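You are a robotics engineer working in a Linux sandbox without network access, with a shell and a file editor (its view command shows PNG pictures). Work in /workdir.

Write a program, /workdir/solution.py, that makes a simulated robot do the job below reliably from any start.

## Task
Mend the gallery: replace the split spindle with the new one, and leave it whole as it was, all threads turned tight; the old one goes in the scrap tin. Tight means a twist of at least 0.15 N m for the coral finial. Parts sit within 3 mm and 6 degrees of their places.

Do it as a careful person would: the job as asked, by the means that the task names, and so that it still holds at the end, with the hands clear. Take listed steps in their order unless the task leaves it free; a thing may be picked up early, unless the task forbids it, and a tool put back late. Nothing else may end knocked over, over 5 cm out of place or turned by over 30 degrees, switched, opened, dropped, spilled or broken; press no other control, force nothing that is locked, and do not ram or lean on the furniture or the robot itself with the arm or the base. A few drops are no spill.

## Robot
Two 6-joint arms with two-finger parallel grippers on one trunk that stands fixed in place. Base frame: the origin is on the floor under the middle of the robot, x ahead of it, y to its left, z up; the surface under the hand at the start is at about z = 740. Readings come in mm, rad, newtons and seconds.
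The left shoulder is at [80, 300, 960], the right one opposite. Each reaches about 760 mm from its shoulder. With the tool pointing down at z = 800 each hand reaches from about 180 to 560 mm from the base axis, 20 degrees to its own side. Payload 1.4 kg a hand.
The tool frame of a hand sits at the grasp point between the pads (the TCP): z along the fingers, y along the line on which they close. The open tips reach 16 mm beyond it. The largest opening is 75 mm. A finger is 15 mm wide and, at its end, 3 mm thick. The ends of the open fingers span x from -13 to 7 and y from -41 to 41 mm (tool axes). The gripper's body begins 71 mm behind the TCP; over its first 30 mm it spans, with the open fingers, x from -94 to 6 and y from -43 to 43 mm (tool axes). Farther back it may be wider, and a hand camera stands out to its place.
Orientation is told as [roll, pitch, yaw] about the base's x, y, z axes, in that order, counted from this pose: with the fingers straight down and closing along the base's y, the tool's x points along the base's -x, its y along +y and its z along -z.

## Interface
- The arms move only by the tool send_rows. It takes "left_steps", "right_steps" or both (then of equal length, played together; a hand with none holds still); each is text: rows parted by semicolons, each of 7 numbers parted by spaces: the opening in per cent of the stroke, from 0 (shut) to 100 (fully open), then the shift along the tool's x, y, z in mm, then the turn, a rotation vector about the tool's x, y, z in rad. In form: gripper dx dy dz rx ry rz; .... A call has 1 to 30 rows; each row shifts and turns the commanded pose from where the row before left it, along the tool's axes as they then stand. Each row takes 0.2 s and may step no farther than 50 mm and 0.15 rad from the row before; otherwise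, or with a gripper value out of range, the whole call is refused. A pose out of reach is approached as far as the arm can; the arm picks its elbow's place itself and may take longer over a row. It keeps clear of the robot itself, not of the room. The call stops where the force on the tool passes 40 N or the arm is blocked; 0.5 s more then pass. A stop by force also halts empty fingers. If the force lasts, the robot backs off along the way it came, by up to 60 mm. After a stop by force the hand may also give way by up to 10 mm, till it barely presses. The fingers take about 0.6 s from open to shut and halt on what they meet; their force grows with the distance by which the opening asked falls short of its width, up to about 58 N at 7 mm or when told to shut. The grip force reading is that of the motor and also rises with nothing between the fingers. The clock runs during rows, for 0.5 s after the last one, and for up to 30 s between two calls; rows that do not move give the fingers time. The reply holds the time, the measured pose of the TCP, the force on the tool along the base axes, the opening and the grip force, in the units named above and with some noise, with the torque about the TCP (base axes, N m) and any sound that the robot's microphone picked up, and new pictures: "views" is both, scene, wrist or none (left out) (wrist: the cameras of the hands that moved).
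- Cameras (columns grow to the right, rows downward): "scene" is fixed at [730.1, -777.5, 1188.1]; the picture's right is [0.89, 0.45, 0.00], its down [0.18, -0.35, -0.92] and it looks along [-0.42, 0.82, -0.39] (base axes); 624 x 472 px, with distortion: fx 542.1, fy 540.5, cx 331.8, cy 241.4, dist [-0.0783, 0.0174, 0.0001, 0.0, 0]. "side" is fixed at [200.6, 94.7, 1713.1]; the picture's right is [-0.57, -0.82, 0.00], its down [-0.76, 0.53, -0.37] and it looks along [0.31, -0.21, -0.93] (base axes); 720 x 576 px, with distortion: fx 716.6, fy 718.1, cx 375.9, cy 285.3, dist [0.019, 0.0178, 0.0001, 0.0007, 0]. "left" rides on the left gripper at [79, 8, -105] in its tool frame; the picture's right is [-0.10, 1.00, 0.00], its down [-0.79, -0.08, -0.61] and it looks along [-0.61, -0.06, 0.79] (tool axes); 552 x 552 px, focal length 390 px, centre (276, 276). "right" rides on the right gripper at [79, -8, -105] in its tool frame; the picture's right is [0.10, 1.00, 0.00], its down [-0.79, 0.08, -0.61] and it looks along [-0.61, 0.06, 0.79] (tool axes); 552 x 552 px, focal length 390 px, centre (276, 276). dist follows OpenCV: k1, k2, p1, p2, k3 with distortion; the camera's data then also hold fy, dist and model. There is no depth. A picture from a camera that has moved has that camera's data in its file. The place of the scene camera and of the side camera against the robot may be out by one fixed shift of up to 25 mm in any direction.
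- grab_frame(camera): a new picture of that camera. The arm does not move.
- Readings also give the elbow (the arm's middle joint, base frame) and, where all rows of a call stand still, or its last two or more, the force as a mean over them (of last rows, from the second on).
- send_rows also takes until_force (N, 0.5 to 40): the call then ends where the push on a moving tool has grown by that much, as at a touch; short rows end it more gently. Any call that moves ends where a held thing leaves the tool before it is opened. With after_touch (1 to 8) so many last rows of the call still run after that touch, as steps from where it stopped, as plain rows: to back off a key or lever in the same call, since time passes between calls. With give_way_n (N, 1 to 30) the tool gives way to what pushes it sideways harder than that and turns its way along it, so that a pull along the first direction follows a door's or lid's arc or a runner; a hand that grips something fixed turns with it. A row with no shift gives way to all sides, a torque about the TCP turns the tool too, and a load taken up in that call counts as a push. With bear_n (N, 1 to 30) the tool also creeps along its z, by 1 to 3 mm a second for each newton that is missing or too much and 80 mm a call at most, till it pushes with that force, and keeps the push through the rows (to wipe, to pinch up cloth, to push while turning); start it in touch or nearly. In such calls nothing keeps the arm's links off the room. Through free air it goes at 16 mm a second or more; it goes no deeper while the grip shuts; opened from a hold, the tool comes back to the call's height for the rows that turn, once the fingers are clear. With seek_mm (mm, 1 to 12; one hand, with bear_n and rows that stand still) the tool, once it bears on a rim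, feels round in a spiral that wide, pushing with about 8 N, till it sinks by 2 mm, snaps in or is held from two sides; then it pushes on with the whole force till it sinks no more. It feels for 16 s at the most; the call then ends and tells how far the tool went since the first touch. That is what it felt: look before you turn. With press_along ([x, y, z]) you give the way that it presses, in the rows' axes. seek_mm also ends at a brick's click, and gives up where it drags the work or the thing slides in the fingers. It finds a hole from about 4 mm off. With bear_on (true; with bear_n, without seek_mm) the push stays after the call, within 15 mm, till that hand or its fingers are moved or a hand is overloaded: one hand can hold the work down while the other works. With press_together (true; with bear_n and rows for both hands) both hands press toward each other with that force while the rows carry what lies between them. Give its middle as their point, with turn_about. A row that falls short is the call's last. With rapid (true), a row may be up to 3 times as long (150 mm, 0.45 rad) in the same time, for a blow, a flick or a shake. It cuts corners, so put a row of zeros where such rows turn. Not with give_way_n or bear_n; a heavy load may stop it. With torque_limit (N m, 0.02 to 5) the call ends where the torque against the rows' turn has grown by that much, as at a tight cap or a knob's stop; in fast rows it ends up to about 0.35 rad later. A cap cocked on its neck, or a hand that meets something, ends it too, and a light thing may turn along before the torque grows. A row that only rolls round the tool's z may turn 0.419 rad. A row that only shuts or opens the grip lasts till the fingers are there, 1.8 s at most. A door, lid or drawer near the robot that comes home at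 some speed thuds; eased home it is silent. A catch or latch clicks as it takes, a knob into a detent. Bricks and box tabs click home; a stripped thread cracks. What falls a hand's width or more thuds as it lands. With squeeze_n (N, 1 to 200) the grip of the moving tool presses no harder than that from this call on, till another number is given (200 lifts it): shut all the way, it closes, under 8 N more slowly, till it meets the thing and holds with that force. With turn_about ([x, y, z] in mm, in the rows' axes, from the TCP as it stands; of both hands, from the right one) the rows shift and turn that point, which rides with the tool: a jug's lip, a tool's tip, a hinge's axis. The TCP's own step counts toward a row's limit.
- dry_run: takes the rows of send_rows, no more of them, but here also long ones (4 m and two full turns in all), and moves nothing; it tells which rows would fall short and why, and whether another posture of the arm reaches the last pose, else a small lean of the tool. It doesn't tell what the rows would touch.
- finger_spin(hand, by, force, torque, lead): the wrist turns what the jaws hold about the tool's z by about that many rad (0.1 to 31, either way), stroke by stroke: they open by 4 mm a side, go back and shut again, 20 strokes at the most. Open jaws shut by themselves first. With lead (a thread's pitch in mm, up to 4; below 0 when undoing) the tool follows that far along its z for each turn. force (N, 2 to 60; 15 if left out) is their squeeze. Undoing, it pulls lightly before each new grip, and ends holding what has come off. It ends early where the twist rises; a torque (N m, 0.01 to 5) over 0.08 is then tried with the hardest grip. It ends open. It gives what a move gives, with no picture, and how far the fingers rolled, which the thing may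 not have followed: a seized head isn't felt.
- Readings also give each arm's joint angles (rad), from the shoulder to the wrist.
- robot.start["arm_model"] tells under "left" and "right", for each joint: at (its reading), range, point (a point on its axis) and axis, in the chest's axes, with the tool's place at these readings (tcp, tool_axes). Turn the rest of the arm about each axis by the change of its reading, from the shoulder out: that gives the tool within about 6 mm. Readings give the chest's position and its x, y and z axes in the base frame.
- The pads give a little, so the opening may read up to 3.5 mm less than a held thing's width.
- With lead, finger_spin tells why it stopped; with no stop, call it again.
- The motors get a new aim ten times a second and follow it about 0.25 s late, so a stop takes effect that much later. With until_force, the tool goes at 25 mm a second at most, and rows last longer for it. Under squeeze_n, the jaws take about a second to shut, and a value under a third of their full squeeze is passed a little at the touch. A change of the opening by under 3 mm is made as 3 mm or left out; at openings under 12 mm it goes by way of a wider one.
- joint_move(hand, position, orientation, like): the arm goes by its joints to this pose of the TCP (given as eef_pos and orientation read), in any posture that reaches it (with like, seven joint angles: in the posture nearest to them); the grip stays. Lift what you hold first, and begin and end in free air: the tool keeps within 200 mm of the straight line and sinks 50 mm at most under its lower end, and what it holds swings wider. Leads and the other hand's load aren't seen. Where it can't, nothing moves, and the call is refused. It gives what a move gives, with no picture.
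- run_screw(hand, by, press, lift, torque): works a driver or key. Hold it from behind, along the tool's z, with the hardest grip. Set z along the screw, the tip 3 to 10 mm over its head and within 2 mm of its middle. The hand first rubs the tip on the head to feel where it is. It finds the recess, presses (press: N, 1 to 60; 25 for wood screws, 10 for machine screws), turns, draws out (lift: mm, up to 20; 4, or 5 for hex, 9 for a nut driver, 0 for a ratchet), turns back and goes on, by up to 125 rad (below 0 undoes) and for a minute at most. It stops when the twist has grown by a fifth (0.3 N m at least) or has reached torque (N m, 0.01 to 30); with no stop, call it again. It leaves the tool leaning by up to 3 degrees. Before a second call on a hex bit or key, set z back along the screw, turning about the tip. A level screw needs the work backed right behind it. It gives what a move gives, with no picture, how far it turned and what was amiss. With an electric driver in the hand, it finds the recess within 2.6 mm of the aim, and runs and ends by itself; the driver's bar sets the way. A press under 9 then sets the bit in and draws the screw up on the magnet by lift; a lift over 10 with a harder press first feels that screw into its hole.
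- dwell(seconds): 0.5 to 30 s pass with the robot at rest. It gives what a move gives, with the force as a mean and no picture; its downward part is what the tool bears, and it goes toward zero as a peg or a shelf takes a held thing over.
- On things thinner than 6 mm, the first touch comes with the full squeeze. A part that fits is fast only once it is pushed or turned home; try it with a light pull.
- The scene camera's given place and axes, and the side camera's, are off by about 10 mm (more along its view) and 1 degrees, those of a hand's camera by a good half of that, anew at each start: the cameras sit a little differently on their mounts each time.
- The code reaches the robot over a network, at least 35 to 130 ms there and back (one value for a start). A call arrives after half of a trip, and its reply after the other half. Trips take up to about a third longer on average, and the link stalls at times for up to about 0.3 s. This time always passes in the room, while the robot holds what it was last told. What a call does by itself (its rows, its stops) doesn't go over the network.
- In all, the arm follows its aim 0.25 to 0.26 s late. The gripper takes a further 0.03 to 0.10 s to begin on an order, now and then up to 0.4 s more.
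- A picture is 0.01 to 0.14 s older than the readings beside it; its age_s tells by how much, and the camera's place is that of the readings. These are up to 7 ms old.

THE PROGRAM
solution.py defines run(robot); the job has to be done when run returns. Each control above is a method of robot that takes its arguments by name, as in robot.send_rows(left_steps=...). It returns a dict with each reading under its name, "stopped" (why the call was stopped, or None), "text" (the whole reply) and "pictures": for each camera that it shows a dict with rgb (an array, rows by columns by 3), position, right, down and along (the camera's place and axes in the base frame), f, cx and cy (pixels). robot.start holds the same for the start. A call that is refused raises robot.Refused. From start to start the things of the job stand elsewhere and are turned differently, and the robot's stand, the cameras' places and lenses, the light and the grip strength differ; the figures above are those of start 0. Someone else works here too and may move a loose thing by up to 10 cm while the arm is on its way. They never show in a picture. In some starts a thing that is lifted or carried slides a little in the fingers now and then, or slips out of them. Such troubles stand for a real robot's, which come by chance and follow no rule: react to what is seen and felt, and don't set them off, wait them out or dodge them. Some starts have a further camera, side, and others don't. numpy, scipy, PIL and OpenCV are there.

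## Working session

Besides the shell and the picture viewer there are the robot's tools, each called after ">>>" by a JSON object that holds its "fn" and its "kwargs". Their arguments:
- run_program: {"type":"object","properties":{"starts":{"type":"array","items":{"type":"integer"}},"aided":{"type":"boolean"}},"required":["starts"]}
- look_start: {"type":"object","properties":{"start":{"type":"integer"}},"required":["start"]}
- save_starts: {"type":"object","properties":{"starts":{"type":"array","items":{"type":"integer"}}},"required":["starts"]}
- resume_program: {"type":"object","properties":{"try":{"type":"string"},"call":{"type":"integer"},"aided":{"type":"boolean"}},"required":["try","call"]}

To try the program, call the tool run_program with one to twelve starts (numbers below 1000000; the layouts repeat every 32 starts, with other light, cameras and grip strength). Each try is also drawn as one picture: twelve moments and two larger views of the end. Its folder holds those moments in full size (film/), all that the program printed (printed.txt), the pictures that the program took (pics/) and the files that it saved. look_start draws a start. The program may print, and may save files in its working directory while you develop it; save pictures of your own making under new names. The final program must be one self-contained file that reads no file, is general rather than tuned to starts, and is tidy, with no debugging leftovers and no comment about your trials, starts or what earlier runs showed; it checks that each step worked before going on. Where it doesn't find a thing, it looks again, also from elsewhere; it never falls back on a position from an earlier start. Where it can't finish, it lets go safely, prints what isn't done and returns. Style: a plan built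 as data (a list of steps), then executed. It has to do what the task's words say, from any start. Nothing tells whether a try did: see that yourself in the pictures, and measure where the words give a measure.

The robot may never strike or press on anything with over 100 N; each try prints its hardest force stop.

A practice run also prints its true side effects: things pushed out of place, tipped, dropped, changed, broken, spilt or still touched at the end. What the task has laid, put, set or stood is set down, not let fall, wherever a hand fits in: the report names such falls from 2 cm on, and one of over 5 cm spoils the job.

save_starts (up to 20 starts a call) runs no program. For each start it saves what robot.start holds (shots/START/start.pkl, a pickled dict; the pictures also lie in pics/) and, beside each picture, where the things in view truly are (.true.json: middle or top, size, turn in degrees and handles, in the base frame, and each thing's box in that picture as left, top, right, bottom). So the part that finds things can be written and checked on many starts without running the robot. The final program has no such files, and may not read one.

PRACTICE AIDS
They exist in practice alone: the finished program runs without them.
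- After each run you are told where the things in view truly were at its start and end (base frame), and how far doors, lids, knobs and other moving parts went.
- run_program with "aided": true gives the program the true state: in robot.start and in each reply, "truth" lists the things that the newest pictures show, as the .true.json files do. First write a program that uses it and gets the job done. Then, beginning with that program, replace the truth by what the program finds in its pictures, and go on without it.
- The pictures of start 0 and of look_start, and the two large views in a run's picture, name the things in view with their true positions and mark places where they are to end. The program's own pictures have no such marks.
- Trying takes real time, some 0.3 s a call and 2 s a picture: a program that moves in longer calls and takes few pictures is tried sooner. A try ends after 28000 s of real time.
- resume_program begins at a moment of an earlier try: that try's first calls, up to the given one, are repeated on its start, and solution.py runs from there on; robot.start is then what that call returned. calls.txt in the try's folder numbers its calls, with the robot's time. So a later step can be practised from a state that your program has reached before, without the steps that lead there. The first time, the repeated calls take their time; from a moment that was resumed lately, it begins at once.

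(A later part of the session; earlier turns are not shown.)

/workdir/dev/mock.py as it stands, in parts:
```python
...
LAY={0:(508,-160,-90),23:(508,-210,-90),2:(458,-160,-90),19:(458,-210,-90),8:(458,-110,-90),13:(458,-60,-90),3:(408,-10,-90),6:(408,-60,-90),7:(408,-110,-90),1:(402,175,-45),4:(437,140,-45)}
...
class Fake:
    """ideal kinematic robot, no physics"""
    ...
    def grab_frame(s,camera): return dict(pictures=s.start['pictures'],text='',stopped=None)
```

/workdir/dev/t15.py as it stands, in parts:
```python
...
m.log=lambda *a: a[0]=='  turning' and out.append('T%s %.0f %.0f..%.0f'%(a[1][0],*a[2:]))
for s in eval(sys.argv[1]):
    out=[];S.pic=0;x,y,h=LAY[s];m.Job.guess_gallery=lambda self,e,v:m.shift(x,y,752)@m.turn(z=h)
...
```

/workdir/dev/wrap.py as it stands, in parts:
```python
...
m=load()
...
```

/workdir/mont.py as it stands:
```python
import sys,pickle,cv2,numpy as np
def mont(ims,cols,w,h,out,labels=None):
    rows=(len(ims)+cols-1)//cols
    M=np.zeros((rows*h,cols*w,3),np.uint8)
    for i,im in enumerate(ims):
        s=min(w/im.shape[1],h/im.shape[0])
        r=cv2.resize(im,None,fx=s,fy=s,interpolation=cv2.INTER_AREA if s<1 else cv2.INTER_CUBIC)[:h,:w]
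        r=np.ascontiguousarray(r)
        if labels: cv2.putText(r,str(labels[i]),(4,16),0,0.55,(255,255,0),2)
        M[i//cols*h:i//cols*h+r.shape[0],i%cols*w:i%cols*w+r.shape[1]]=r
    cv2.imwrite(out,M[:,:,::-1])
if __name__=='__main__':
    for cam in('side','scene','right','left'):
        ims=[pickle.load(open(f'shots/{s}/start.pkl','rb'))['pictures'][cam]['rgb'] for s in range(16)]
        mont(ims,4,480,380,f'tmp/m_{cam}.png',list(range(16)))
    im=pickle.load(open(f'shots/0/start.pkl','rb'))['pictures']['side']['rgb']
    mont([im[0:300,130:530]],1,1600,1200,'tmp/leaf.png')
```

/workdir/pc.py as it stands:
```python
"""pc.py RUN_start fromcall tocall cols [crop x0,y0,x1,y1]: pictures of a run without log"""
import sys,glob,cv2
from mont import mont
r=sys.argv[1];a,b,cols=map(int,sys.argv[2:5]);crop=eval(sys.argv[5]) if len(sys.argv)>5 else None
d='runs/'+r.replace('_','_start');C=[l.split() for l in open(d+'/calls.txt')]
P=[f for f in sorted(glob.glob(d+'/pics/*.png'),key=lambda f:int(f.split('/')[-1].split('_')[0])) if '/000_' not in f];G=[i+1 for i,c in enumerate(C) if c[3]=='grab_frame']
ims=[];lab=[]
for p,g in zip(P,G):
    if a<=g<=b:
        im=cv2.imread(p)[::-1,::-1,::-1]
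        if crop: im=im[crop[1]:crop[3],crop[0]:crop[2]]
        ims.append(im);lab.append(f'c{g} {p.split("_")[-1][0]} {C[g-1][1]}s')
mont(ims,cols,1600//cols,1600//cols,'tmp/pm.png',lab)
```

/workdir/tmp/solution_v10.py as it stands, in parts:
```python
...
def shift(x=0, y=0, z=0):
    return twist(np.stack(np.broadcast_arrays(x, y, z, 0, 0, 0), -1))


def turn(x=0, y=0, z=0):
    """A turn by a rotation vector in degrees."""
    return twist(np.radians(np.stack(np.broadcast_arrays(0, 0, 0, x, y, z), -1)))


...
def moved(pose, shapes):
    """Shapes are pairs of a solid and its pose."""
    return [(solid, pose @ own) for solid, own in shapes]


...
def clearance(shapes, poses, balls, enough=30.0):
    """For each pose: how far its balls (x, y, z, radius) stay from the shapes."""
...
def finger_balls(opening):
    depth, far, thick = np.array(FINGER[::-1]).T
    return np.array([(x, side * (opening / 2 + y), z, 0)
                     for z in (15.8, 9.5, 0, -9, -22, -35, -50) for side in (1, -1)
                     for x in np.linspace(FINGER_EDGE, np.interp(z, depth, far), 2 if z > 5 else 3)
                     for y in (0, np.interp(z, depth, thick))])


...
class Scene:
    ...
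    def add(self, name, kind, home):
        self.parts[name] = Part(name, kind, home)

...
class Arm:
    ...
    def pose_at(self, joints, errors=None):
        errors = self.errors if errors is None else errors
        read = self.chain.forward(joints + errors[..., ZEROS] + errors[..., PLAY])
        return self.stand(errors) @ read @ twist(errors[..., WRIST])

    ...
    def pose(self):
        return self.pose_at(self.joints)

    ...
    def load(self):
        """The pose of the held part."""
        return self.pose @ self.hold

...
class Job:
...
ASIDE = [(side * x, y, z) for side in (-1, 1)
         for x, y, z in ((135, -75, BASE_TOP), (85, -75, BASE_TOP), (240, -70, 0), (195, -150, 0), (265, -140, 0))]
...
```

View /workdir/tmp/pm.png

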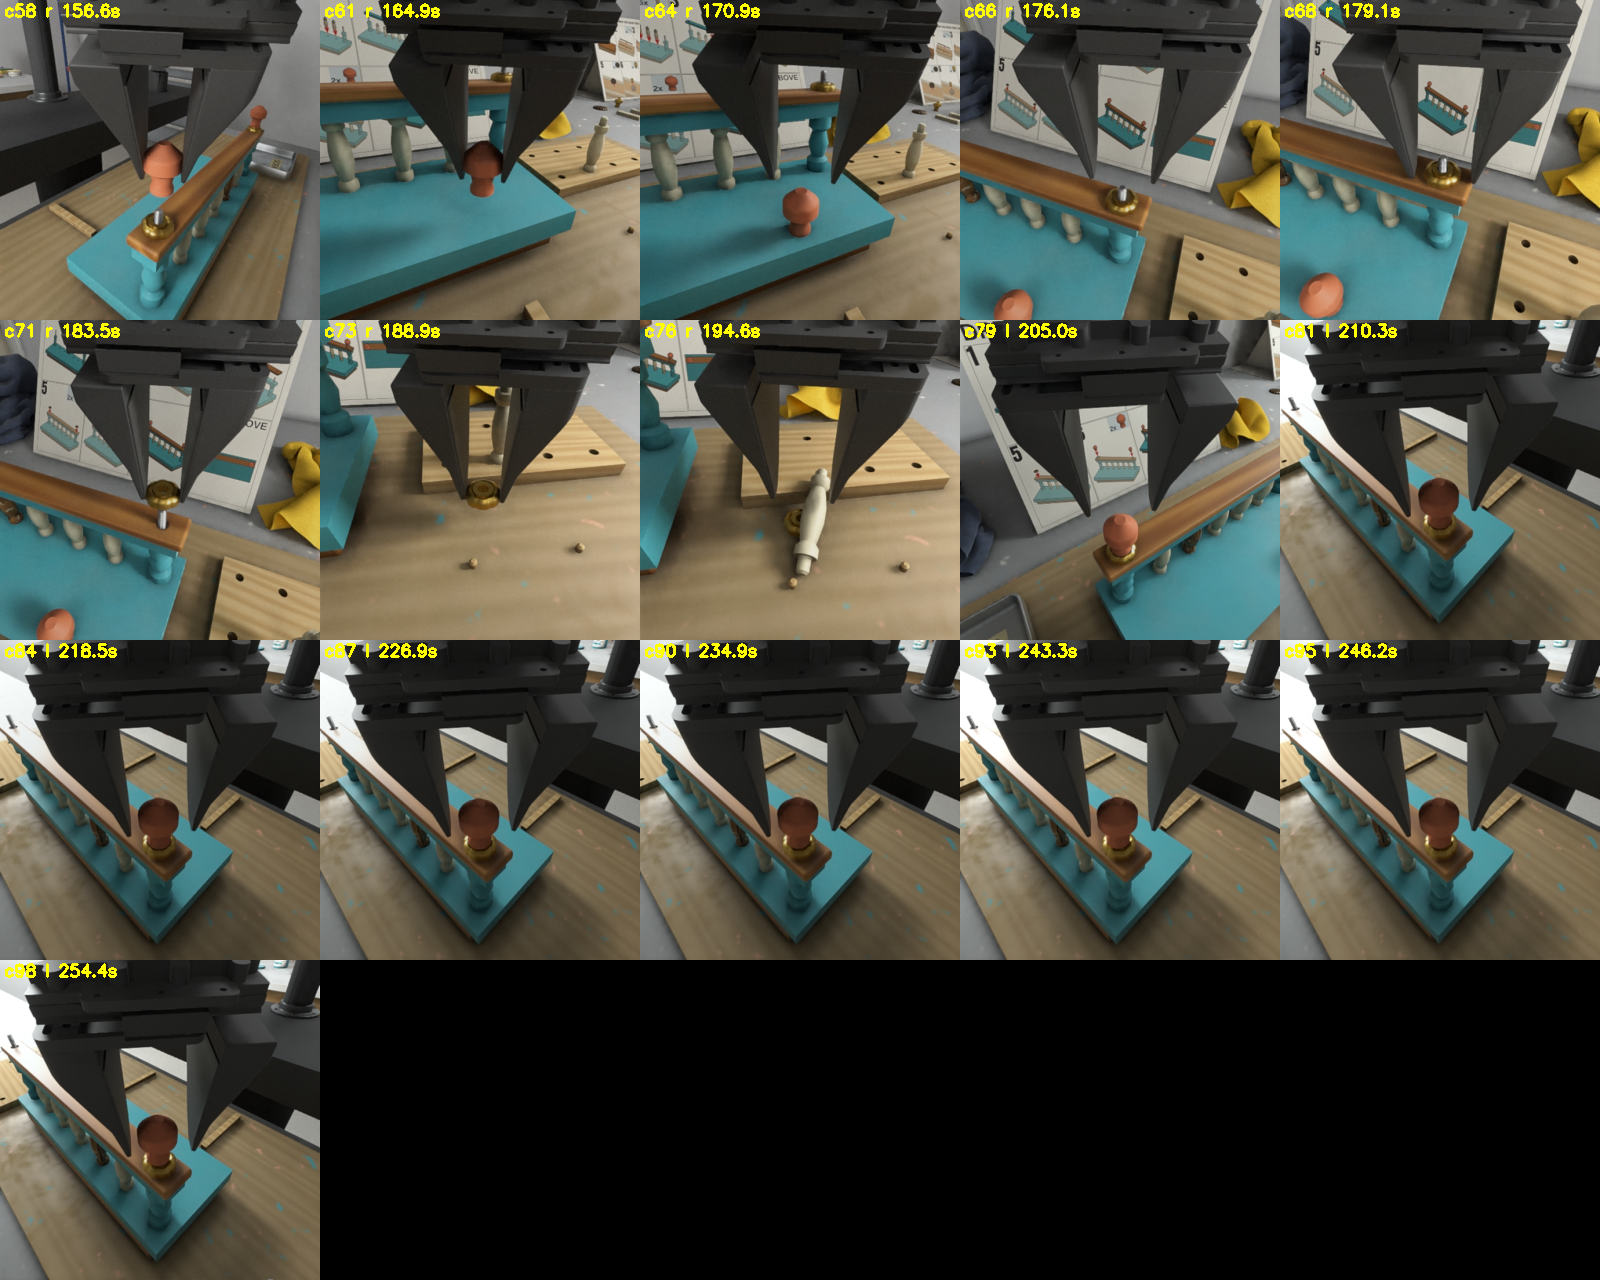

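View /workdir/runs/038_start464/film.png

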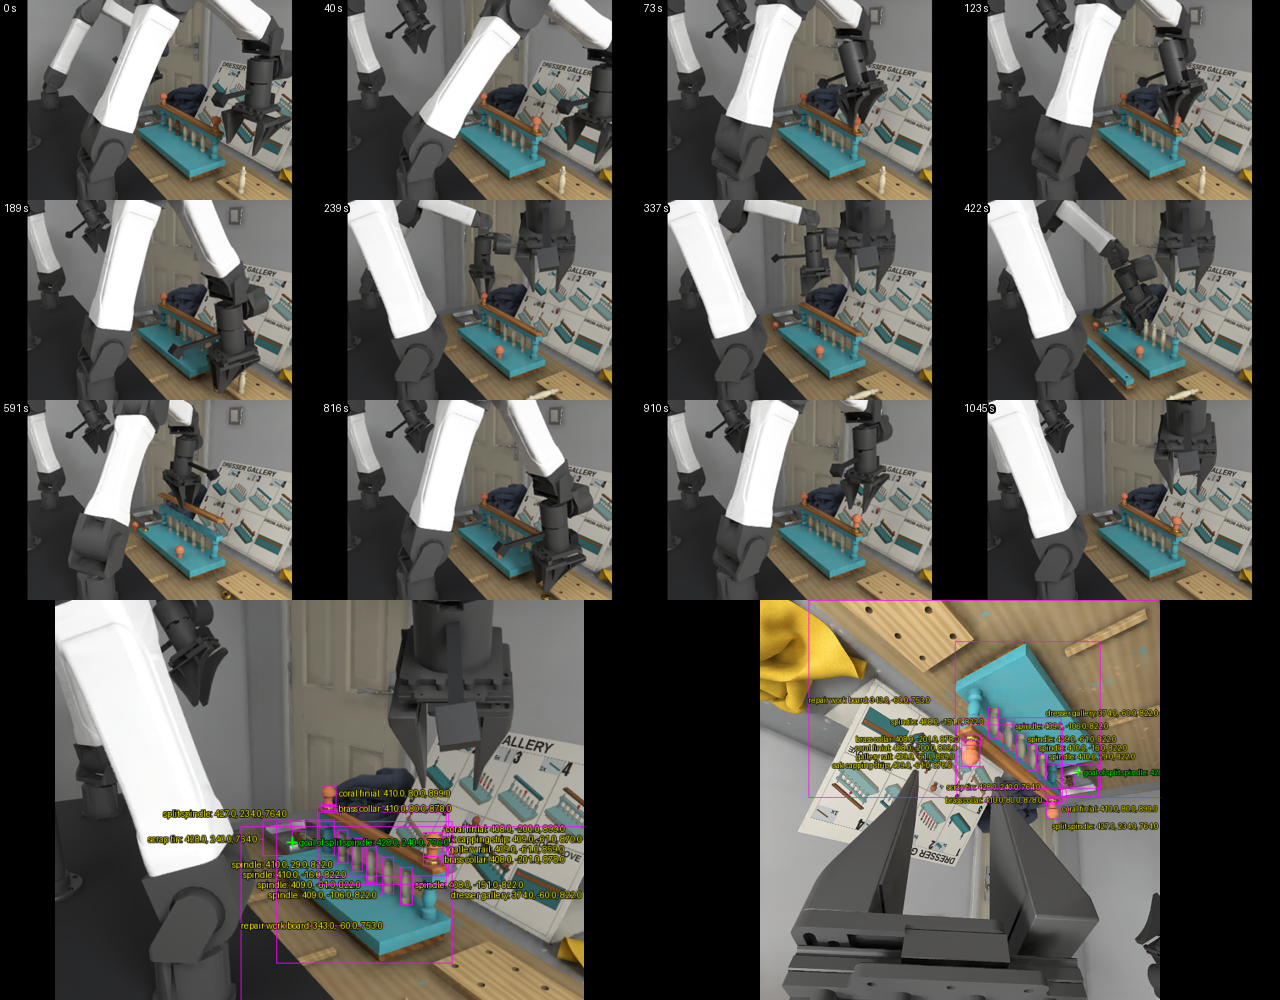

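```bash
cd /workdir; cat > solution.py <<'EOF'
def run(robot):
    print(robot.start['text'])
    for camera in ('right', 'scene', 'left'):
        robot.grab_frame(camera=camera)
EOF
sed -n 110,175p src/b_things.py; grep -n "def free_berths" -A16 src/d_arm.py; grep -n "^def clearance" -A22 src/*.py
```

```text
           + [(POST, shift(x, 0, BASE_TOP)) for x in POSTS])
BOARD = ([(box((-429.6, 429.6), (-234.5, 104.4), (-12, -0.2), 'wood'), SAME),
          (box((200, 375), (-40, 60), (0, 14), 'wood'), SAME)]
         + [(box((-5, 5), (-221, -125), (0, 8), 'wood'), shift(x)) for x in (-100, 100)]
         + [(hole(4.25), shift(x, y, 14)) for x, y in RACK_HOLES])
PEDESTALS = [(box((-7, 7), (-7, 7), (-4, 12), 'wood'), shift(x, y)) for x in (230, 300) for y in (-105, -175)]
FITTINGS = [(box((-148.5, 148.5), (-86, 16), (0, 20), 'oak'), SAME), *((STUD, shift(x)) for x in POSTS), *PEDESTALS]
SURROUNDS = [(box((-900, 900), (-300, 600), (-200, -12), 'none'), SAME),
             (Hull([(x, y, z) for x in (-300, 300) for y, z in ((120, -12), (180, 270), (400, -12))],
                   'none'), SAME)]

# The robot's slab, pole and shoulders, in its own frame.
TRUNK = ([(box((-150, 174), (-440, 440), (780, 859), 'none'), SAME)]
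         + [(Lathe([(38, 850), (38, 1300)], 'none'), shift(x, y)) for x, y in ((0, 0), (80, 300), (80, -300))])

# The hand, in the tool frame. A finger's sections are (z, x of its far edge, thickness).
FINGER = [(15.8, -4.2, 2.8), (9.5, -10.8, 3.1), (-9.35, -25, 6.9), (-35, -40, 17), (-70, -60, 31)]
FINGER_EDGE = 6.5
FINGER_PIECES = {
    side: [Hull([(x, side * y, z) for z, far, thick in sections
                 for x, y in ((FINGER_EDGE, 0), (FINGER_EDGE, thick), (far, 0), (far, 2))], 'hand')
           for sections in (FINGER[:3], FINGER[2:4], FINGER[3:])] for side in (1, -1)}
PALM = box((-94, 10), (-70, 70), (-130, -50), 'hand')
PAD, FINGERTIP, FINGER_CORNER = (-1, 0, 6), (1, 0, 12.5), (FINGER_EDGE, 0, FINGER[0][0])
STROKE = 75


def finger_shapes(opening, pieces=3):
    return [(piece, shift(y=side * opening / 2))
            for side in (1, -1) for piece in FINGER_PIECES[side][:pieces]]


def finger_balls(opening):
    depth, far, thick = np.array(FINGER[::-1]).T
    return np.array([(x, side * (opening / 2 + y), z, 0)
                     for z in (15.8, 9.5, 0, -9, -22, -35, -50) for side in (1, -1)
                     for x in np.linspace(FINGER_EDGE, np.interp(z, depth, far), 2 if z > 5 else 3)
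                     for y in (0, np.interp(z, depth, thick))])


HAND_BALLS = np.array([(x, y, -63, 15) for x in (-4, -30, -56, -82) for y in (-48, -24, 0, 24, 48)]
                      + [(-44, 0, -100, 38), (-44, 0, -166, 75)]
                      + [(15, 0, -108, 14), (45, 0, -108, 16), (84, 0, -111, 26)], float)


94:    def free_berths(self, part):
95-        return self.roomiest(part, shift(*np.transpose(part.berths)))
96-
97-
98-class Chain:
99-    """An arm's six joints as the robot describes them."""
100-    MOVING = [0, 1, 3, 4, 5, 6]
101-
102-    def __init__(self, start, side):
103-        model, chest = start['arm_model'][side], np.array(start['chest position'])
104-        self.rest, self.limits, points, axes = (
105-            np.array(model[key])[self.MOVING] for key in ('at', 'range', 'point', 'axis'))
106-        self.points, self.axes = points + chest, unit(axes)
107-        self.screws = np.zeros((6, 4, 4))
108-        self.screws[:, :3, :3] = np.cross(np.eye(3), self.axes[:, None])
109-        self.screws[:, :3, 3] = np.cross(self.points, self.axes)
110-        self.tool = twist(np.r_[model['tcp'] + chest,
src/a_geometry.py:212:def clearance(shapes, poses, balls, enough=30.0):
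src/a_geometry.py-213-    """For each pose: how far its balls (x, y, z, radius) stay from the shapes."""
src/a_geometry.py-214-    points = carry(poses, balls[:, :3])
src/a_geometry.py-215-    gaps, coordinates = np.full(points.shape[:-1], np.inf), np.moveaxis(points, -1, 0).astype(np.float32, 'C')
src/a_geometry.py-216-    for solid, pose in shapes:
src/a_geometry.py-217-        middle = carry(pose, (solid.low + solid.high) / 2)[:, None]
src/a_geometry.py-218-        reach = (abs(pose[:3, :3]) @ (solid.high - solid.low) / 2)[:, None] + enough + balls[:, 3]
src/a_geometry.py-219-        near = np.all([(low < values) & (values < high) for values, low, high
src/a_geometry.py-220-                       in zip(coordinates, *np.float32([middle - reach, middle + reach]))], 0)
src/a_geometry.py-221-        if near.any():
src/a_geometry.py-222-            gaps[near] = np.minimum(gaps[near], solid.gap(carry(inv(pose), points[near])))
src/a_geometry.py-223-    return np.minimum((gaps - balls[:, 3]).min(-1), enough)
src/a_geometry.py-224-
src/a_geometry.py-225-
```

>>> {"fn": "resume_program", "kwargs": {"try": "038_start464", "call": 74}}

```text
start 464: the program ran to its end; ended at 192 s after 3 calls; force stops 0; side effects: gallery board is still touched; ga collar1 is still touched; ga spindle1 is still touched; picture: runs/039_start464/film.png
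truly, at the start (base frame, mm): spindle middle [408.0, 30.0, 822.0], turned -90.0 degrees; spindle middle [388.0, -325.0, 796.0], turned -90.0 degrees; spindle middle [408.0, -60.0, 822.0], turned -90.0 degrees; spindle middle [408.0, -105.0, 822.0], turned -90.0 degrees; spindle middle [408.0, -150.0, 822.0], turned -90.0 degrees; gallery rail middle [408.0, -60.0, 859.0], turned -90.0 degrees; oak capping strip middle [408.0, -60.0, 870.0], turned -90.0 degrees; brass collar middle [408.0, 80.0, 878.0], turned -90.0 degrees; brass collar middle [408.0, -200.0, 878.0], turned -90.0 degrees; coral finial middle [408.0, 80.0, 899.0], turned -90.0 degrees; coral finial middle [408.0, -200.0, 899.0], turned -90.0 degrees; split spindle middle [408.0, -15.0, 822.0], turned -90.0 degrees; scrap tray top [428.0, 240.0, 756.0], turned -90.0 degrees; scrap tin middle [428.0, 240.0, 764.0], turned -90.0 degrees; dresser gallery middle [373.0, -60.0, 822.0], turned -90.0 degrees; repair work board middle [343.0, -60.0, 753.0], turned -90.0 degrees
truly, at the end (base frame, mm): spindle middle [408.0, 30.0, 822.0], turned -90.0 degrees; spindle middle [389.0, -322.0, 796.0], turned -91.0 degrees; spindle middle [408.0, -60.0, 822.0], turned -90.0 degrees; spindle middle [408.0, -105.0, 822.0], turned -90.0 degrees; spindle middle [408.0, -150.0, 822.0], turned -90.0 degrees; gallery rail middle [408.0, -60.0, 859.0], turned -90.0 degrees; oak capping strip middle [408.0, -60.0, 870.0], turned -90.0 degrees; brass collar middle [408.0, 80.0, 878.0], turned -90.0 degrees; brass collar middle [347.0, -301.0, 756.0], turned -120.0 degrees; coral finial middle [408.0, 80.0, 899.0], turned -90.0 degrees; coral finial middle [331.0, -144.0, 809.0], turned -156.0 degrees; split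 spindle middle [408.0, -15.0, 822.0], turned -90.0 degrees; scrap tray top [428.0, 240.0, 756.0], turned -90.0 degrees; repair work board middle [343.0, -60.0, 753.0], turned -90.0 degrees; dresser gallery middle [373.0, -60.0, 822.0], turned -90.0 degrees; duster middle [672.0, -413.0, 758.0], its own corners [[732.0, -384.0, 741.0], [807.0, -455.0, 751.0], [599.0, -509.0, 741.0], [590.0, -297.0, 741.0]], 27% lying open
time: 192.0
left_eef_pos: [267.0, 372.7, 1057.2]
left_orientation: [0.01, -0.562, -0.738]
left_contact_force: [0.9, 1.1, -0.4]
left_ft_torque: [-0.01, 0.02, 0.04]
left_opening: 75.0
left_gripper_force: 0.0
left_joint angles: [-0.564, -0.283, 0.0, 1.768, 1.478, 1.035, -1.25]
left_elbow: [15.1, 271.1, 1212.9]
right_eef_pos: [344.4, -301.2, 768.1]
right_orientation: [0.019, -0.204, -0.312]
right_contact_force: [0.3, 0.4, 5.3]
right_ft_torque: [-0.03, 0.03, -0.02]
right_opening: 22.0
right_gripper_force: 30.4
right_joint angles: [-0.024, 0.372, 0.0, 2.314, 0.255, 1.609, 0.281]
right_elbow: [175.8, -302.9, 1206.0]
right joints allow a turn about the tool's z of: [1.745, -2.443]
chest position: [-0.1, -0.1, 960.0]
chest axes: [[1.0, 0.0, 0.0001], [0.0, 1.0, -0.0001], [-0.0001, 0.0001, 1.0]]
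```

```bash
cd /workdir; cp tmp/solution_v10.py solution.py; python3 - <<'EOF'
import glob,cv2,numpy as np
g=lambda c:cv2.imread(sorted(glob.glob(f'runs/039_start464/pics/*{c}.png'))[-1])
a=cv2.resize(g('right')[::-1,::-1][40:400,100:460],(800,800),interpolation=cv2.INTER_CUBIC)
s=g('scene');h,w=s.shape[:2];b=cv2.resize(s[h-220:h,w-240:w-20],(800,800),interpolation=cv2.INTER_CUBIC)
cv2.imwrite('tmp/pm.png',np.hstack([a,b]))
EOF
sed -n 1,97p src/d_arm.py; sed -n 460,520p src/d_arm.py
```

```text
# ---------------------------------------------------------------- the arms

class Part:
    """A loose thing: its home, the berths where it may wait, and where it was last known to be."""

    def __init__(self, name, kind, home):
        self.name, self.kind, self.home, self.pose = name, kind, home, home
        self.shapes = [(kind.solid, SAME), *kind.holes]
        self.held = self.lost = self.astray = False
        self.berths = []

    @property
    def seated(self):
        return self.pose is self.home and not self.held and self.kind is not TIN

    @property
    def berthed(self):
        return not (self.held or self.astray) and any(norm(self.pose[:3, 3] - berth) < 12 for berth in self.berths)

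    def over_home(self, pose):
        return norm((pose - self.home)[:2, 3]) < 8 and not lying(pose)

    def threaded(self, pose):
        """Whether it may sit on a stud or in a socket."""
        return self.over_home(pose) or not lying(pose) and (pose[2, 3] > POST_TOP - 10 or not self.kind.stands_alone)


class Scene:
    def __init__(self):
        self.parts, self.arms, self.touches = {}, [], 0
        self.blocked = []    # poses that a hand has failed to get into

    def add(self, name, kind, home):
        self.parts[name] = Part(name, kind, home)

    def shapes(self, wanted):
        return [shape for part in self.parts.values() if not part.held and wanted(part)
                for shape in moved(part.pose, TIN_SHELL if part.kind is TIN else part.shapes)]

    def everything(self, but=None):
        return GALLERY + BOARD + FITTINGS + self.shapes(lambda part: part is not but)

    def ground(self, xs, ys, but=None):
        """The points of the level surfaces on which things come to rest, at these places."""
        sky = np.array([0, 0, 20000])
        rays = unit(np.c_[xs, ys, np.zeros_like(xs)] - sky)
        level = self.shapes(lambda part: not (part is but or part.seated or part.lost or part.kind.round))
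        depth, _ = cast(moved(shift(*-sky), GALLERY[:1] + BOARD + SURROUNDS[:1] + level), rays)
        return sky + rays * np.minimum(depth, 20012)[:, None]

    def levelled(self, part, pose):
        """The nearest pose in which a part lies flat on the ground."""
        up = pose[:3, :3] @ (np.sign(pose[2, :3]) * np.eye(3)[abs(pose[2, :3]).argmax()])
        turned = twist(np.r_[0, 0, 0, unit(np.cross(up, (0, 0, 1))) * np.arccos(min(up[2], 1))]) @ pose
        turned[:3, 3] = 0
        line = part.kind.middle + np.outer(range(-150, 151, 5) if part.kind.long else [0], (1, 0, 0))
        xs, ys, _ = carry(pose, line).T
        heights = self.ground(xs, ys, part)[:, 2]
        height = min(heights[:len(xs) // 2 + 1].max(), heights[len(xs) // 2:].max())
        return shift(xs.mean(), ys.mean(), height) @ part.kind.resting(turned)

    def overlap(self, part, poses):
        """How deep a part reaches into other things in each of these poses."""
        corners = part.kind.solid.corners
        skin = np.linspace(corners, corners * (-1, 1, 1), 65 if part.kind.long else 1).reshape(-1, 3)
        points = np.vstack([skin, (skin + part.kind.middle) / 2])
        others = GALLERY + BOARD + FITTINGS + self.shapes(lambda other: other is not part and not other.lost)
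        return -clearance(others, poses, np.c_[points, np.zeros(len(points))], 0)

    def slid(self, part, way):
        """Where a part comes to rest if it is slid so far; None if something is in its way or it would fall."""
        end, beyond = (self.levelled(part, shift(*way + more * unit(way)) @ part.pose) for more in (0, 13))
        depths = self.overlap(part, np.linspace(part.pose, end, 12))
        return end if depths.max() < depths[0] + 2 and carry(part.pose - beyond, part.kind.middle)[2] < 12 else None

    def settled(self, part, seen):
        """The pose of a part as it was seen, but set in its home or flat on the ground if it nearly is so."""
        kind = part.kind
        if kind.either_way_up and lean(seen) > 90:
            seen = seen @ kind.about_middle(turn(x=180))
        marks = [(x, 0, 0) for x in POSTS] if kind.long else [(0, 0, 0), kind.middle]
        if abs(carry(seen - part.home, marks)).max() < 2:
            return part.home
        level = self.levelled(part, seen)
        flat = level[2, :3] @ seen[2, :3] > 0.98 and (kind.long or abs(seen[2, 2]) > 0.9)
        return level if flat and abs(carry(seen - level, marks)).max() < 3 else seen

    def roomiest(self, part, poses):
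        """Those of these poses of a part that have the most room round them."""
        others = self.shapes(lambda other: other is not part and not other.seated)
        room = clearance(others, poses, part_balls(part, SAME), 22)
        return poses[room > room.max() - 1]

    def free_berths(self, part):
        return self.roomiest(part, shift(*np.transpose(part.berths)))


    def routes(self, goal):
        """Many paths of joints to a goal: short ones first, and those that keep a load low and in front."""
        line = np.linspace(self.aim, goal, 9)
        detours = shift(0, *grid((0, -45, -90, 60), (0, 20, 45, 80, 130, 200)))[:, None]
        raised = np.random.default_rng(0).normal((0, -1, 0, 0.6, 0, 0), (0.2, 0.5, 0.5, 0.5, 0.1, 0.3), (24, 1, 6))
        lines = np.vstack([self.joints_for(detours @ self.pose_at(line), line)[0],
                           line + np.linspace(0.05, 0.7, 24)[:, None, None] * raised])
        lines = lines.clip(*(self.chain.limits + [0.1, -0.1]).T)
        ways = np.array([[self.aim, *line[[first, last]], goal] for line in lines
                         for first, last in ((4, 4), (1, 7), (0, 8), (0, 0), (8, 8), (2, 2), (6, 6))])
        lengths = norm(np.diff(ways, axis=1), axis=2)
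        if self.part:
            _, y, z = carry(self.pose_at((ways[:, 1:] + ways[:, :-1]) / 2), PAD).T
            lengths *= (1 + z / 40 + np.maximum(y + 40, 0) / 15).T
        for way in ways[lengths.sum(1).argsort()]:
            yield np.vstack([np.linspace(a, b, int(abs(b - a).max() / 0.03) + 2) for a, b in zip(way, way[1:])])

    def route(self, goal):
        """The first path to these joints that keeps clear, or else the least tight; None if all are blocked."""
        balls = np.vstack([HAND_BALLS, finger_balls(self.read('opening'))]
                          + ([part_balls(self.part, self.hold)] if self.part else []))
        obstacles, ends = self.obstacles(), self.pose_at(np.array([self.aim, goal]))
        room, least, best = clearance(obstacles, ends, balls), 12, None
        for path in self.routes(goal):
            poses = self.pose_at(path)
            from_ends = norm(poses[:, None, :3, 3] - ends[:, :3, 3], axis=2)
            lack = (np.minimum(18, (room - 1 + from_ends / 6).min(1)) - clearance(obstacles, poses, balls)).max()
            if lack <= 0:
                return path
            if lack < least:
                least, best = lack, path
        return best

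    def travel(self, pose=None, joints=None):
        """Go to a pose through free air."""
        path = self.route(self.joints_for(pose)[0] if joints is None else joints)
        if path is None:
            raise Trouble(f'the {self.side} arm found no free way')
        self.follow(path, pace=24 if self.part else 36, ease=EASE).go()


def part_balls(part, hold):
    """Balls that fill a held part, in the tool frame."""
    solid = part.kind.solid
    radius = np.median(solid.high - solid.low) / 2
    half = np.maximum((solid.high - solid.low) / 2 - radius, 0)
    line = (solid.low + solid.high) / 2 + np.linspace(-half, half, int(2 * half.max() / radius) + 2)
    return np.c_[carry(hold, line), np.full(len(line), radius)]
```

View /workdir/tmp/pm.png

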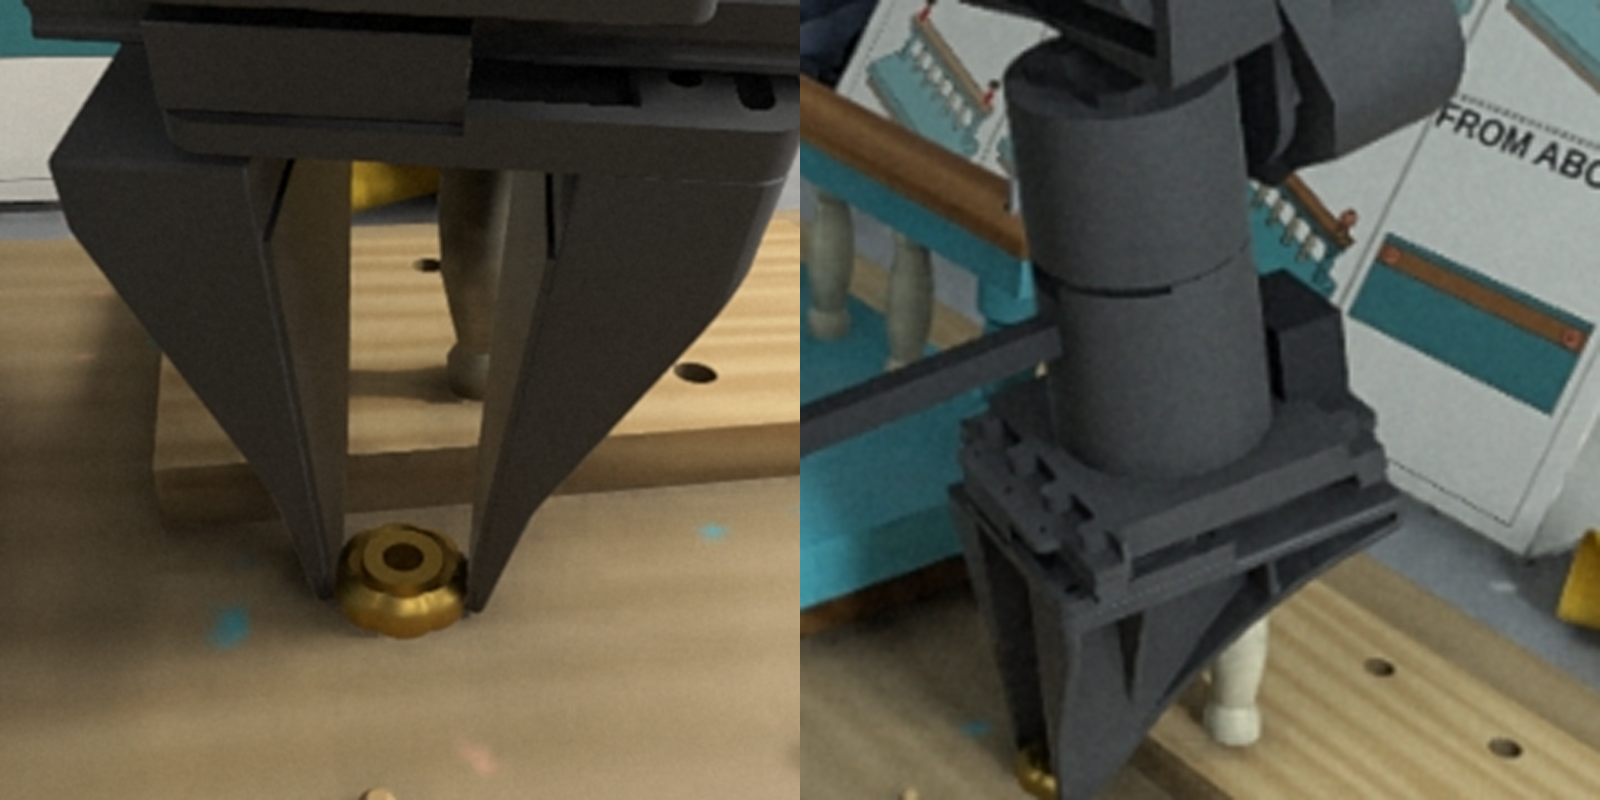

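```bash
cd /workdir; cmp solution.py tmp/solution_v10.py && echo same; export OMP_NUM_THREADS=1; cat dev/mock.py | head -60; cd dev; sed 's/^for s in eval(sys.argv\[1\]):/#LOOP\n&/' t15.py | sed '/#LOOP/,$d' > t40.py; cat >> t40.py <<'EOF'
if sys.argv[2]=='1':
    m.ASIDE.remove((240,-70,0))
go=m.Arm.go
def g(s,**o):
    n=s.scene.parts.get('new spindle')
    if n is not None and s.rows and not n.held and n.pose[0,3]>200 and cur[0][1:2]!=('new spindle',):
        P=s.pose_at(np.array([j for j,_ in s.rows]))
        c=m.clearance(m.moved(n.pose,n.shapes),P,np.vstack([m.HAND_BALLS,m.finger_balls(s.opening)]),60).min()
        if c<near[0]: near[:]=c,cur[0][:2]
    go(s,**o)
m.Arm.go=g
seen=set()
for s in eval(sys.argv[1]):
    if LAY[s] in seen: continue
    seen.add(LAY[s])
    out=[];near=[99,0];cur=[0];S.pic=0;x,y,h=LAY[s];m.Job.guess_gallery=lambda self,e,v:m.shift(x,y,752)@m.turn(z=h)
    r=Fake(pickle.load(open(f'/workdir/shots/{s}/start.pkl','rb')));j=m.Job(r)
    try:
        for st in m.PLAN: cur[0]=st;getattr(j,st[0])(*st[1:])
    except m.Trouble as e: print('  TROUBLE',st[:2],e)
    print(s,LAY[s],f'room {near[0]:.0f}',near[1],*out[:8],flush=True)
EOF
(python3 t40.py "range(32)" 0 > /tmp/a0.txt 2>&1 &  python3 t40.py "range(32)" 1 > /tmp/a1.txt 2>&1; wait); cat /tmp/a0.txt; echo; cat /tmp/a1.txt
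```

```text
same
import sys;sys.path.insert(0,'/workdir/dev')
from wrap import *
LAY={0:(508,-160,-90),23:(508,-210,-90),2:(458,-160,-90),19:(458,-210,-90),8:(458,-110,-90),13:(458,-60,-90),3:(408,-10,-90),6:(408,-60,-90),7:(408,-110,-90),1:(402,175,-45),4:(437,140,-45)}
def mk(s):
    j=m.Job(types.SimpleNamespace(start=pickle.load(open(f'/workdir/shots/{s}/start.pkl','rb'))))
    x,y,h=LAY[s]
    for a in j.arms: a.base=m.inv(m.shift(x,y,752)@m.turn(z=h))
    return j
import wrap
class Fake:
    """ideal kinematic robot, no physics"""
    Refused=ValueError
    def __init__(s,st):
        s.start=st;s.r={k:v for k,v in st.items() if k!='pictures'};s.ch={h:m.Chain(st,h) for h in('left','right')}
        s.P={h:m.twist(np.r_[st[h+'_eef_pos'],m.Rotation.from_euler('xyz',st[h+'_orientation']).as_rotvec()])@m.DOWN for h in s.ch}
    def send_rows(s,rapid=False,**k):
        s.r=dict(s.r);s.r['text']=''
        for h in s.ch:
            if h+'_steps' in k:
                R=np.array([r.split() for r in k[h+'_steps'].split(';')],float);f=3 if rapid else 1
                assert len(R)<=30 and m.norm(R[:,1:4],axis=1).max()<=50*f and m.norm(R[:,4:],axis=1).max()<=.15*f and 0<=R[:,0].min() and R[:,0].max()<=100,R
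                Ps=[]
                for r in R: s.P[h]=s.P[h]@m.twist(r[1:]);Ps.append(s.P[h])
                miss=s.ch[h].inverse(np.array(Ps))[1].max()
                if miss>1: print('   REACH',round(miss),[x.name for x in traceback.extract_stack()[-7:-3]])
                s.r['time']+=.6+.2*len(R);s.r[h+'_eef_pos']=s.P[h][:3,3];s.r[h+'_orientation']=m.Rotation.from_matrix((s.P[h]@m.DOWN)[:3,:3]).as_euler('xyz');s.r[h+'_opening']=R[-1,0]*.75+5*(R[-1,0]<30);s.r[h+'_gripper_force']=20
        for h in s.ch: s.r[h+'_ft_torque']=[0,0,.3]
        return s.r
    def dwell(s,seconds): return s.r
    def grab_frame(s,camera): return dict(pictures=s.start['pictures'],text='',stopped=None)
0 (508, -160, -90) room 8 ('unscrew', 'right finial') Tr 25 0..180 rightf:r -180/25/0.1 >75/25/0.5@240,-73 | rightc:r 90/15/0.4 >75/14/0.4@264,-143 | Tr 40 62..182 leftfi:r -178/40/0.2 >135/40/0.6@-237,-71 |
1 (402, 175, -45) room 4 ('take_off', 'right collar') Tl 30 -54..90 rightf:l 90/30/0.1 >-0/30/0.5@192,-149 | rightc:l 15/35/0.6 >30/34/0.3@237,-69 | Tl 0 -63..141 leftfi:l 141/-0/0.4 >-45/0/0.4@-87,-75 |
2 (458, -160, -90) room 9 ('unscrew', 'right finial') Tr 25 -12..192 rightf:r -168/25/0.2 >75/25/0.3@240,-73 | rightc:r 90/10/0.5 >60/9/0.3@264,-143 | Tr 30 53..197 leftfi:r -163/30/0.2 >135/30/0.6@-237,-71 |
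3 (408, -10, -90) room 31 ('find_tin',) Tr 25 11..215 rightf:r -144/25/0.2 >120/24/0.3@87,-77 | rightc:r 120/5/0.5 >165/5/0.2@197,-153 | Tl 5 -38..166 leftfi:l 166/5/0.3 >105/4/0.4@-241,-73 |
4 (437, 140, -45) room 60 ('find_tin',) Tl 45 -44..76 rightf:l 77/45/0.2 >-0/45/0.5@192,-149 | rightc:l 15/40/0.5 >45/39/0.6@133,-74 | Tl 0 -69..135 leftfi:l 135/-0/0.4 >-45/-0/0.4@-137,-75 |
Traceback (most recent call last):
  File "/workdir/dev/t40.py", line 35, in <module>
    if LAY[s] in seen: continue
       ~~~^^^
KeyError: 5

0 (508, -160, -90) room 30 ('find_tin',) Tr 15 -6..186 rightf:r -174/15/0.1 >75/15/0.4@264,-143 | rightc:r 90/10/0.3 >75/9/0.4@195,-153 | Tr 40 62..182 leftfi:r -178/40/0.2 >135/40/0.6@-237,-71 |
1 (402, 175, -45) room 60 ('unscrew', 'right finial') Tl 30 -54..90 rightf:l 90/30/0.1 >-0/30/0.5@192,-149 | rightc:l 15/30/0.5 >75/29/0.5@133,-74 | Tl 0 -63..141 leftfi:l 141/-0/0.4 >-45/0/0.4@-87,-75 |
2 (458, -160, -90) room 21 ('unscrew', 'right finial') Tr 10 -12..192 rightf:r -168/10/0.3 >60/10/0.3@264,-143 | rightc:r 90/10/0.5 >60/9/0.3@194,-153 | Tr 30 53..197 leftfi:r -163/30/0.2 >135/30/0.6@-237,-71 |
3 (408, -10, -90) room 31 ('find_tin',) Tr 25 11..215 rightf:r -144/25/0.2 >120/24/0.3@87,-77 | rightc:r 120/5/0.5 >165/5/0.2@197,-153 | Tl 5 -38..166 leftfi:l 166/5/0.3 >105/4/0.4@-241,-73 |
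4 (437, 140, -45) room 60 ('find_tin',) Tl 45 -44..76 rightf:l 77/45/0.2 >-0/45/0.5@192,-149 | rightc:l 15/40/0.5 >45/39/0.6@133,-74 | Tl 0 -69..135 leftfi:l 135/-0/0.4 >-45/-0/0.4@-137,-75 |
Traceback (most recent call last):
  File "/workdir/dev/t40.py", line 35, in <module>
    if LAY[s] in seen: continue
       ~~~^^^
KeyError: 5
```

```bash
cd /workdir/dev; export OMP_NUM_THREADS=1; (python3 t40.py "[6,7,8,13,19,23]" 0 > /tmp/a0.txt 2>&1 &  python3 t40.py "[6,7,8,13,19,23]" 1 > /tmp/a1.txt 2>&1; wait); cat /tmp/a0.txt; echo; cat /tmp/a1.txt; cd ..; python3 pc.py 038_470 56 84 4
```

```text
6 (408, -60, -90) room 32 ('unscrew', 'left finial') Tr 25 4..208 rightf:r -151/25/0.2 >60/25/0.4@87,-77 | rightc:r 105/10/0.6 >30/9/0.1@264,-143 | Tl 10 -44..160 leftfi:l 160/10/0.3 >120/9/0.4@-241,-73 |
7 (408, -110, -90) room 31 ('unscrew', 'left finial') Tr 5 -4..200 rightf:r -159/5/0.4 >165/5/0.4@-192,-150 | rightc:r 105/10/0.7 >30/9/0.2@264,-143 | Tl 20 -44..148 leftfi:l 148/20/0.1 >60/20/0.3@-242,-72 |
8 (458, -110, -90) room 9 ('unscrew', 'right finial') Tr 25 -5..199 rightf:r -160/25/0.2 >75/25/0.3@240,-73 | rightc:r 90/10/0.5 >75/9/0.3@264,-143 | Tl 30 -22..134 leftfi:l 134/30/0.2 >105/29/0.4@-242,-72 |
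13 (458, -60, -90) room 9 ('unscrew', 'right finial') Tr 25 2..206 rightf:r -153/25/0.1 >75/25/0.3@241,-73 | rightc:r 105/10/0.5 >90/9/0.3@265,-143 | Tl 20 -29..151 leftfi:l 151/20/0.1 >60/20/0.4@-241,-72 |
19 (458, -210, -90) room 9 ('unscrew', 'right finial') Tr 25 -19..185 rightf:r -175/25/0.2 >75/25/0.4@239,-73 | rightc:r 90/10/0.5 >60/9/0.4@264,-143 | Tr 30 36..204 leftfi:r -156/30/0.2 >135/30/0.6@-237,-71 |
23 (508, -210, -90) room 8 ('unscrew', 'right finial') Tr 25 -6..174 rightf:r 174/25/0.1 >75/25/0.5@240,-73 | rightc:r 90/15/0.4 >60/14/0.5@264,-143 | Tr 30 51..183 leftfi:r -177/30/0.1 >135/30/0.6@-237,-71 |

6 (408, -60, -90) room 32 ('unscrew', 'left finial') Tr 25 4..208 rightf:r -151/25/0.2 >60/25/0.4@87,-77 | rightc:r 105/10/0.6 >30/9/0.1@264,-143 | Tl 10 -44..160 leftfi:l 160/10/0.3 >120/9/0.4@-241,-73 |
7 (408, -110, -90) room 31 ('unscrew', 'left finial') Tr 5 -4..200 rightf:r -159/5/0.4 >165/5/0.4@-192,-150 | rightc:r 105/10/0.7 >30/9/0.2@264,-143 | Tl 20 -44..148 leftfi:l 148/20/0.1 >60/20/0.3@-242,-72 |
8 (458, -110, -90) room 23 ('unscrew', 'right finial') Tr 5 -5..199 rightf:r -160/5/0.3 >75/5/0.4@264,-143 | rightc:r 90/10/0.5 >60/9/0.2@195,-153 | Tl 30 -22..134 leftfi:l 134/30/0.2 >105/29/0.4@-242,-72 |
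13 (458, -60, -90) room 29 ('take_off', 'right collar') Tr 5 2..206 rightf:r -154/5/0.3 >105/5/0.3@196,-153 | rightc:r 105/10/0.5 >90/9/0.3@265,-143 | Tl 20 -29..151 leftfi:l 151/20/0.1 >60/20/0.4@-241,-72 |
19 (458, -210, -90) room 21 ('unscrew', 'right finial') Tr 10 -19..185 rightf:r -175/10/0.3 >60/10/0.4@264,-142 | rightc:r 90/10/0.5 >60/9/0.3@194,-153 | Tr 30 36..204 leftfi:r -156/30/0.2 >135/30/0.6@-237,-71 |
23 (508, -210, -90) room 33 ('find_tin',) Tr 20 -6..174 rightf:r 174/20/0.2 >60/20/0.4@264,-143 | rightc:r 90/15/0.4 >75/14/0.4@194,-153 | Tr 30 51..183 leftfi:r -177/30/0.1 >135/30/0.6@-237,-71 |
```

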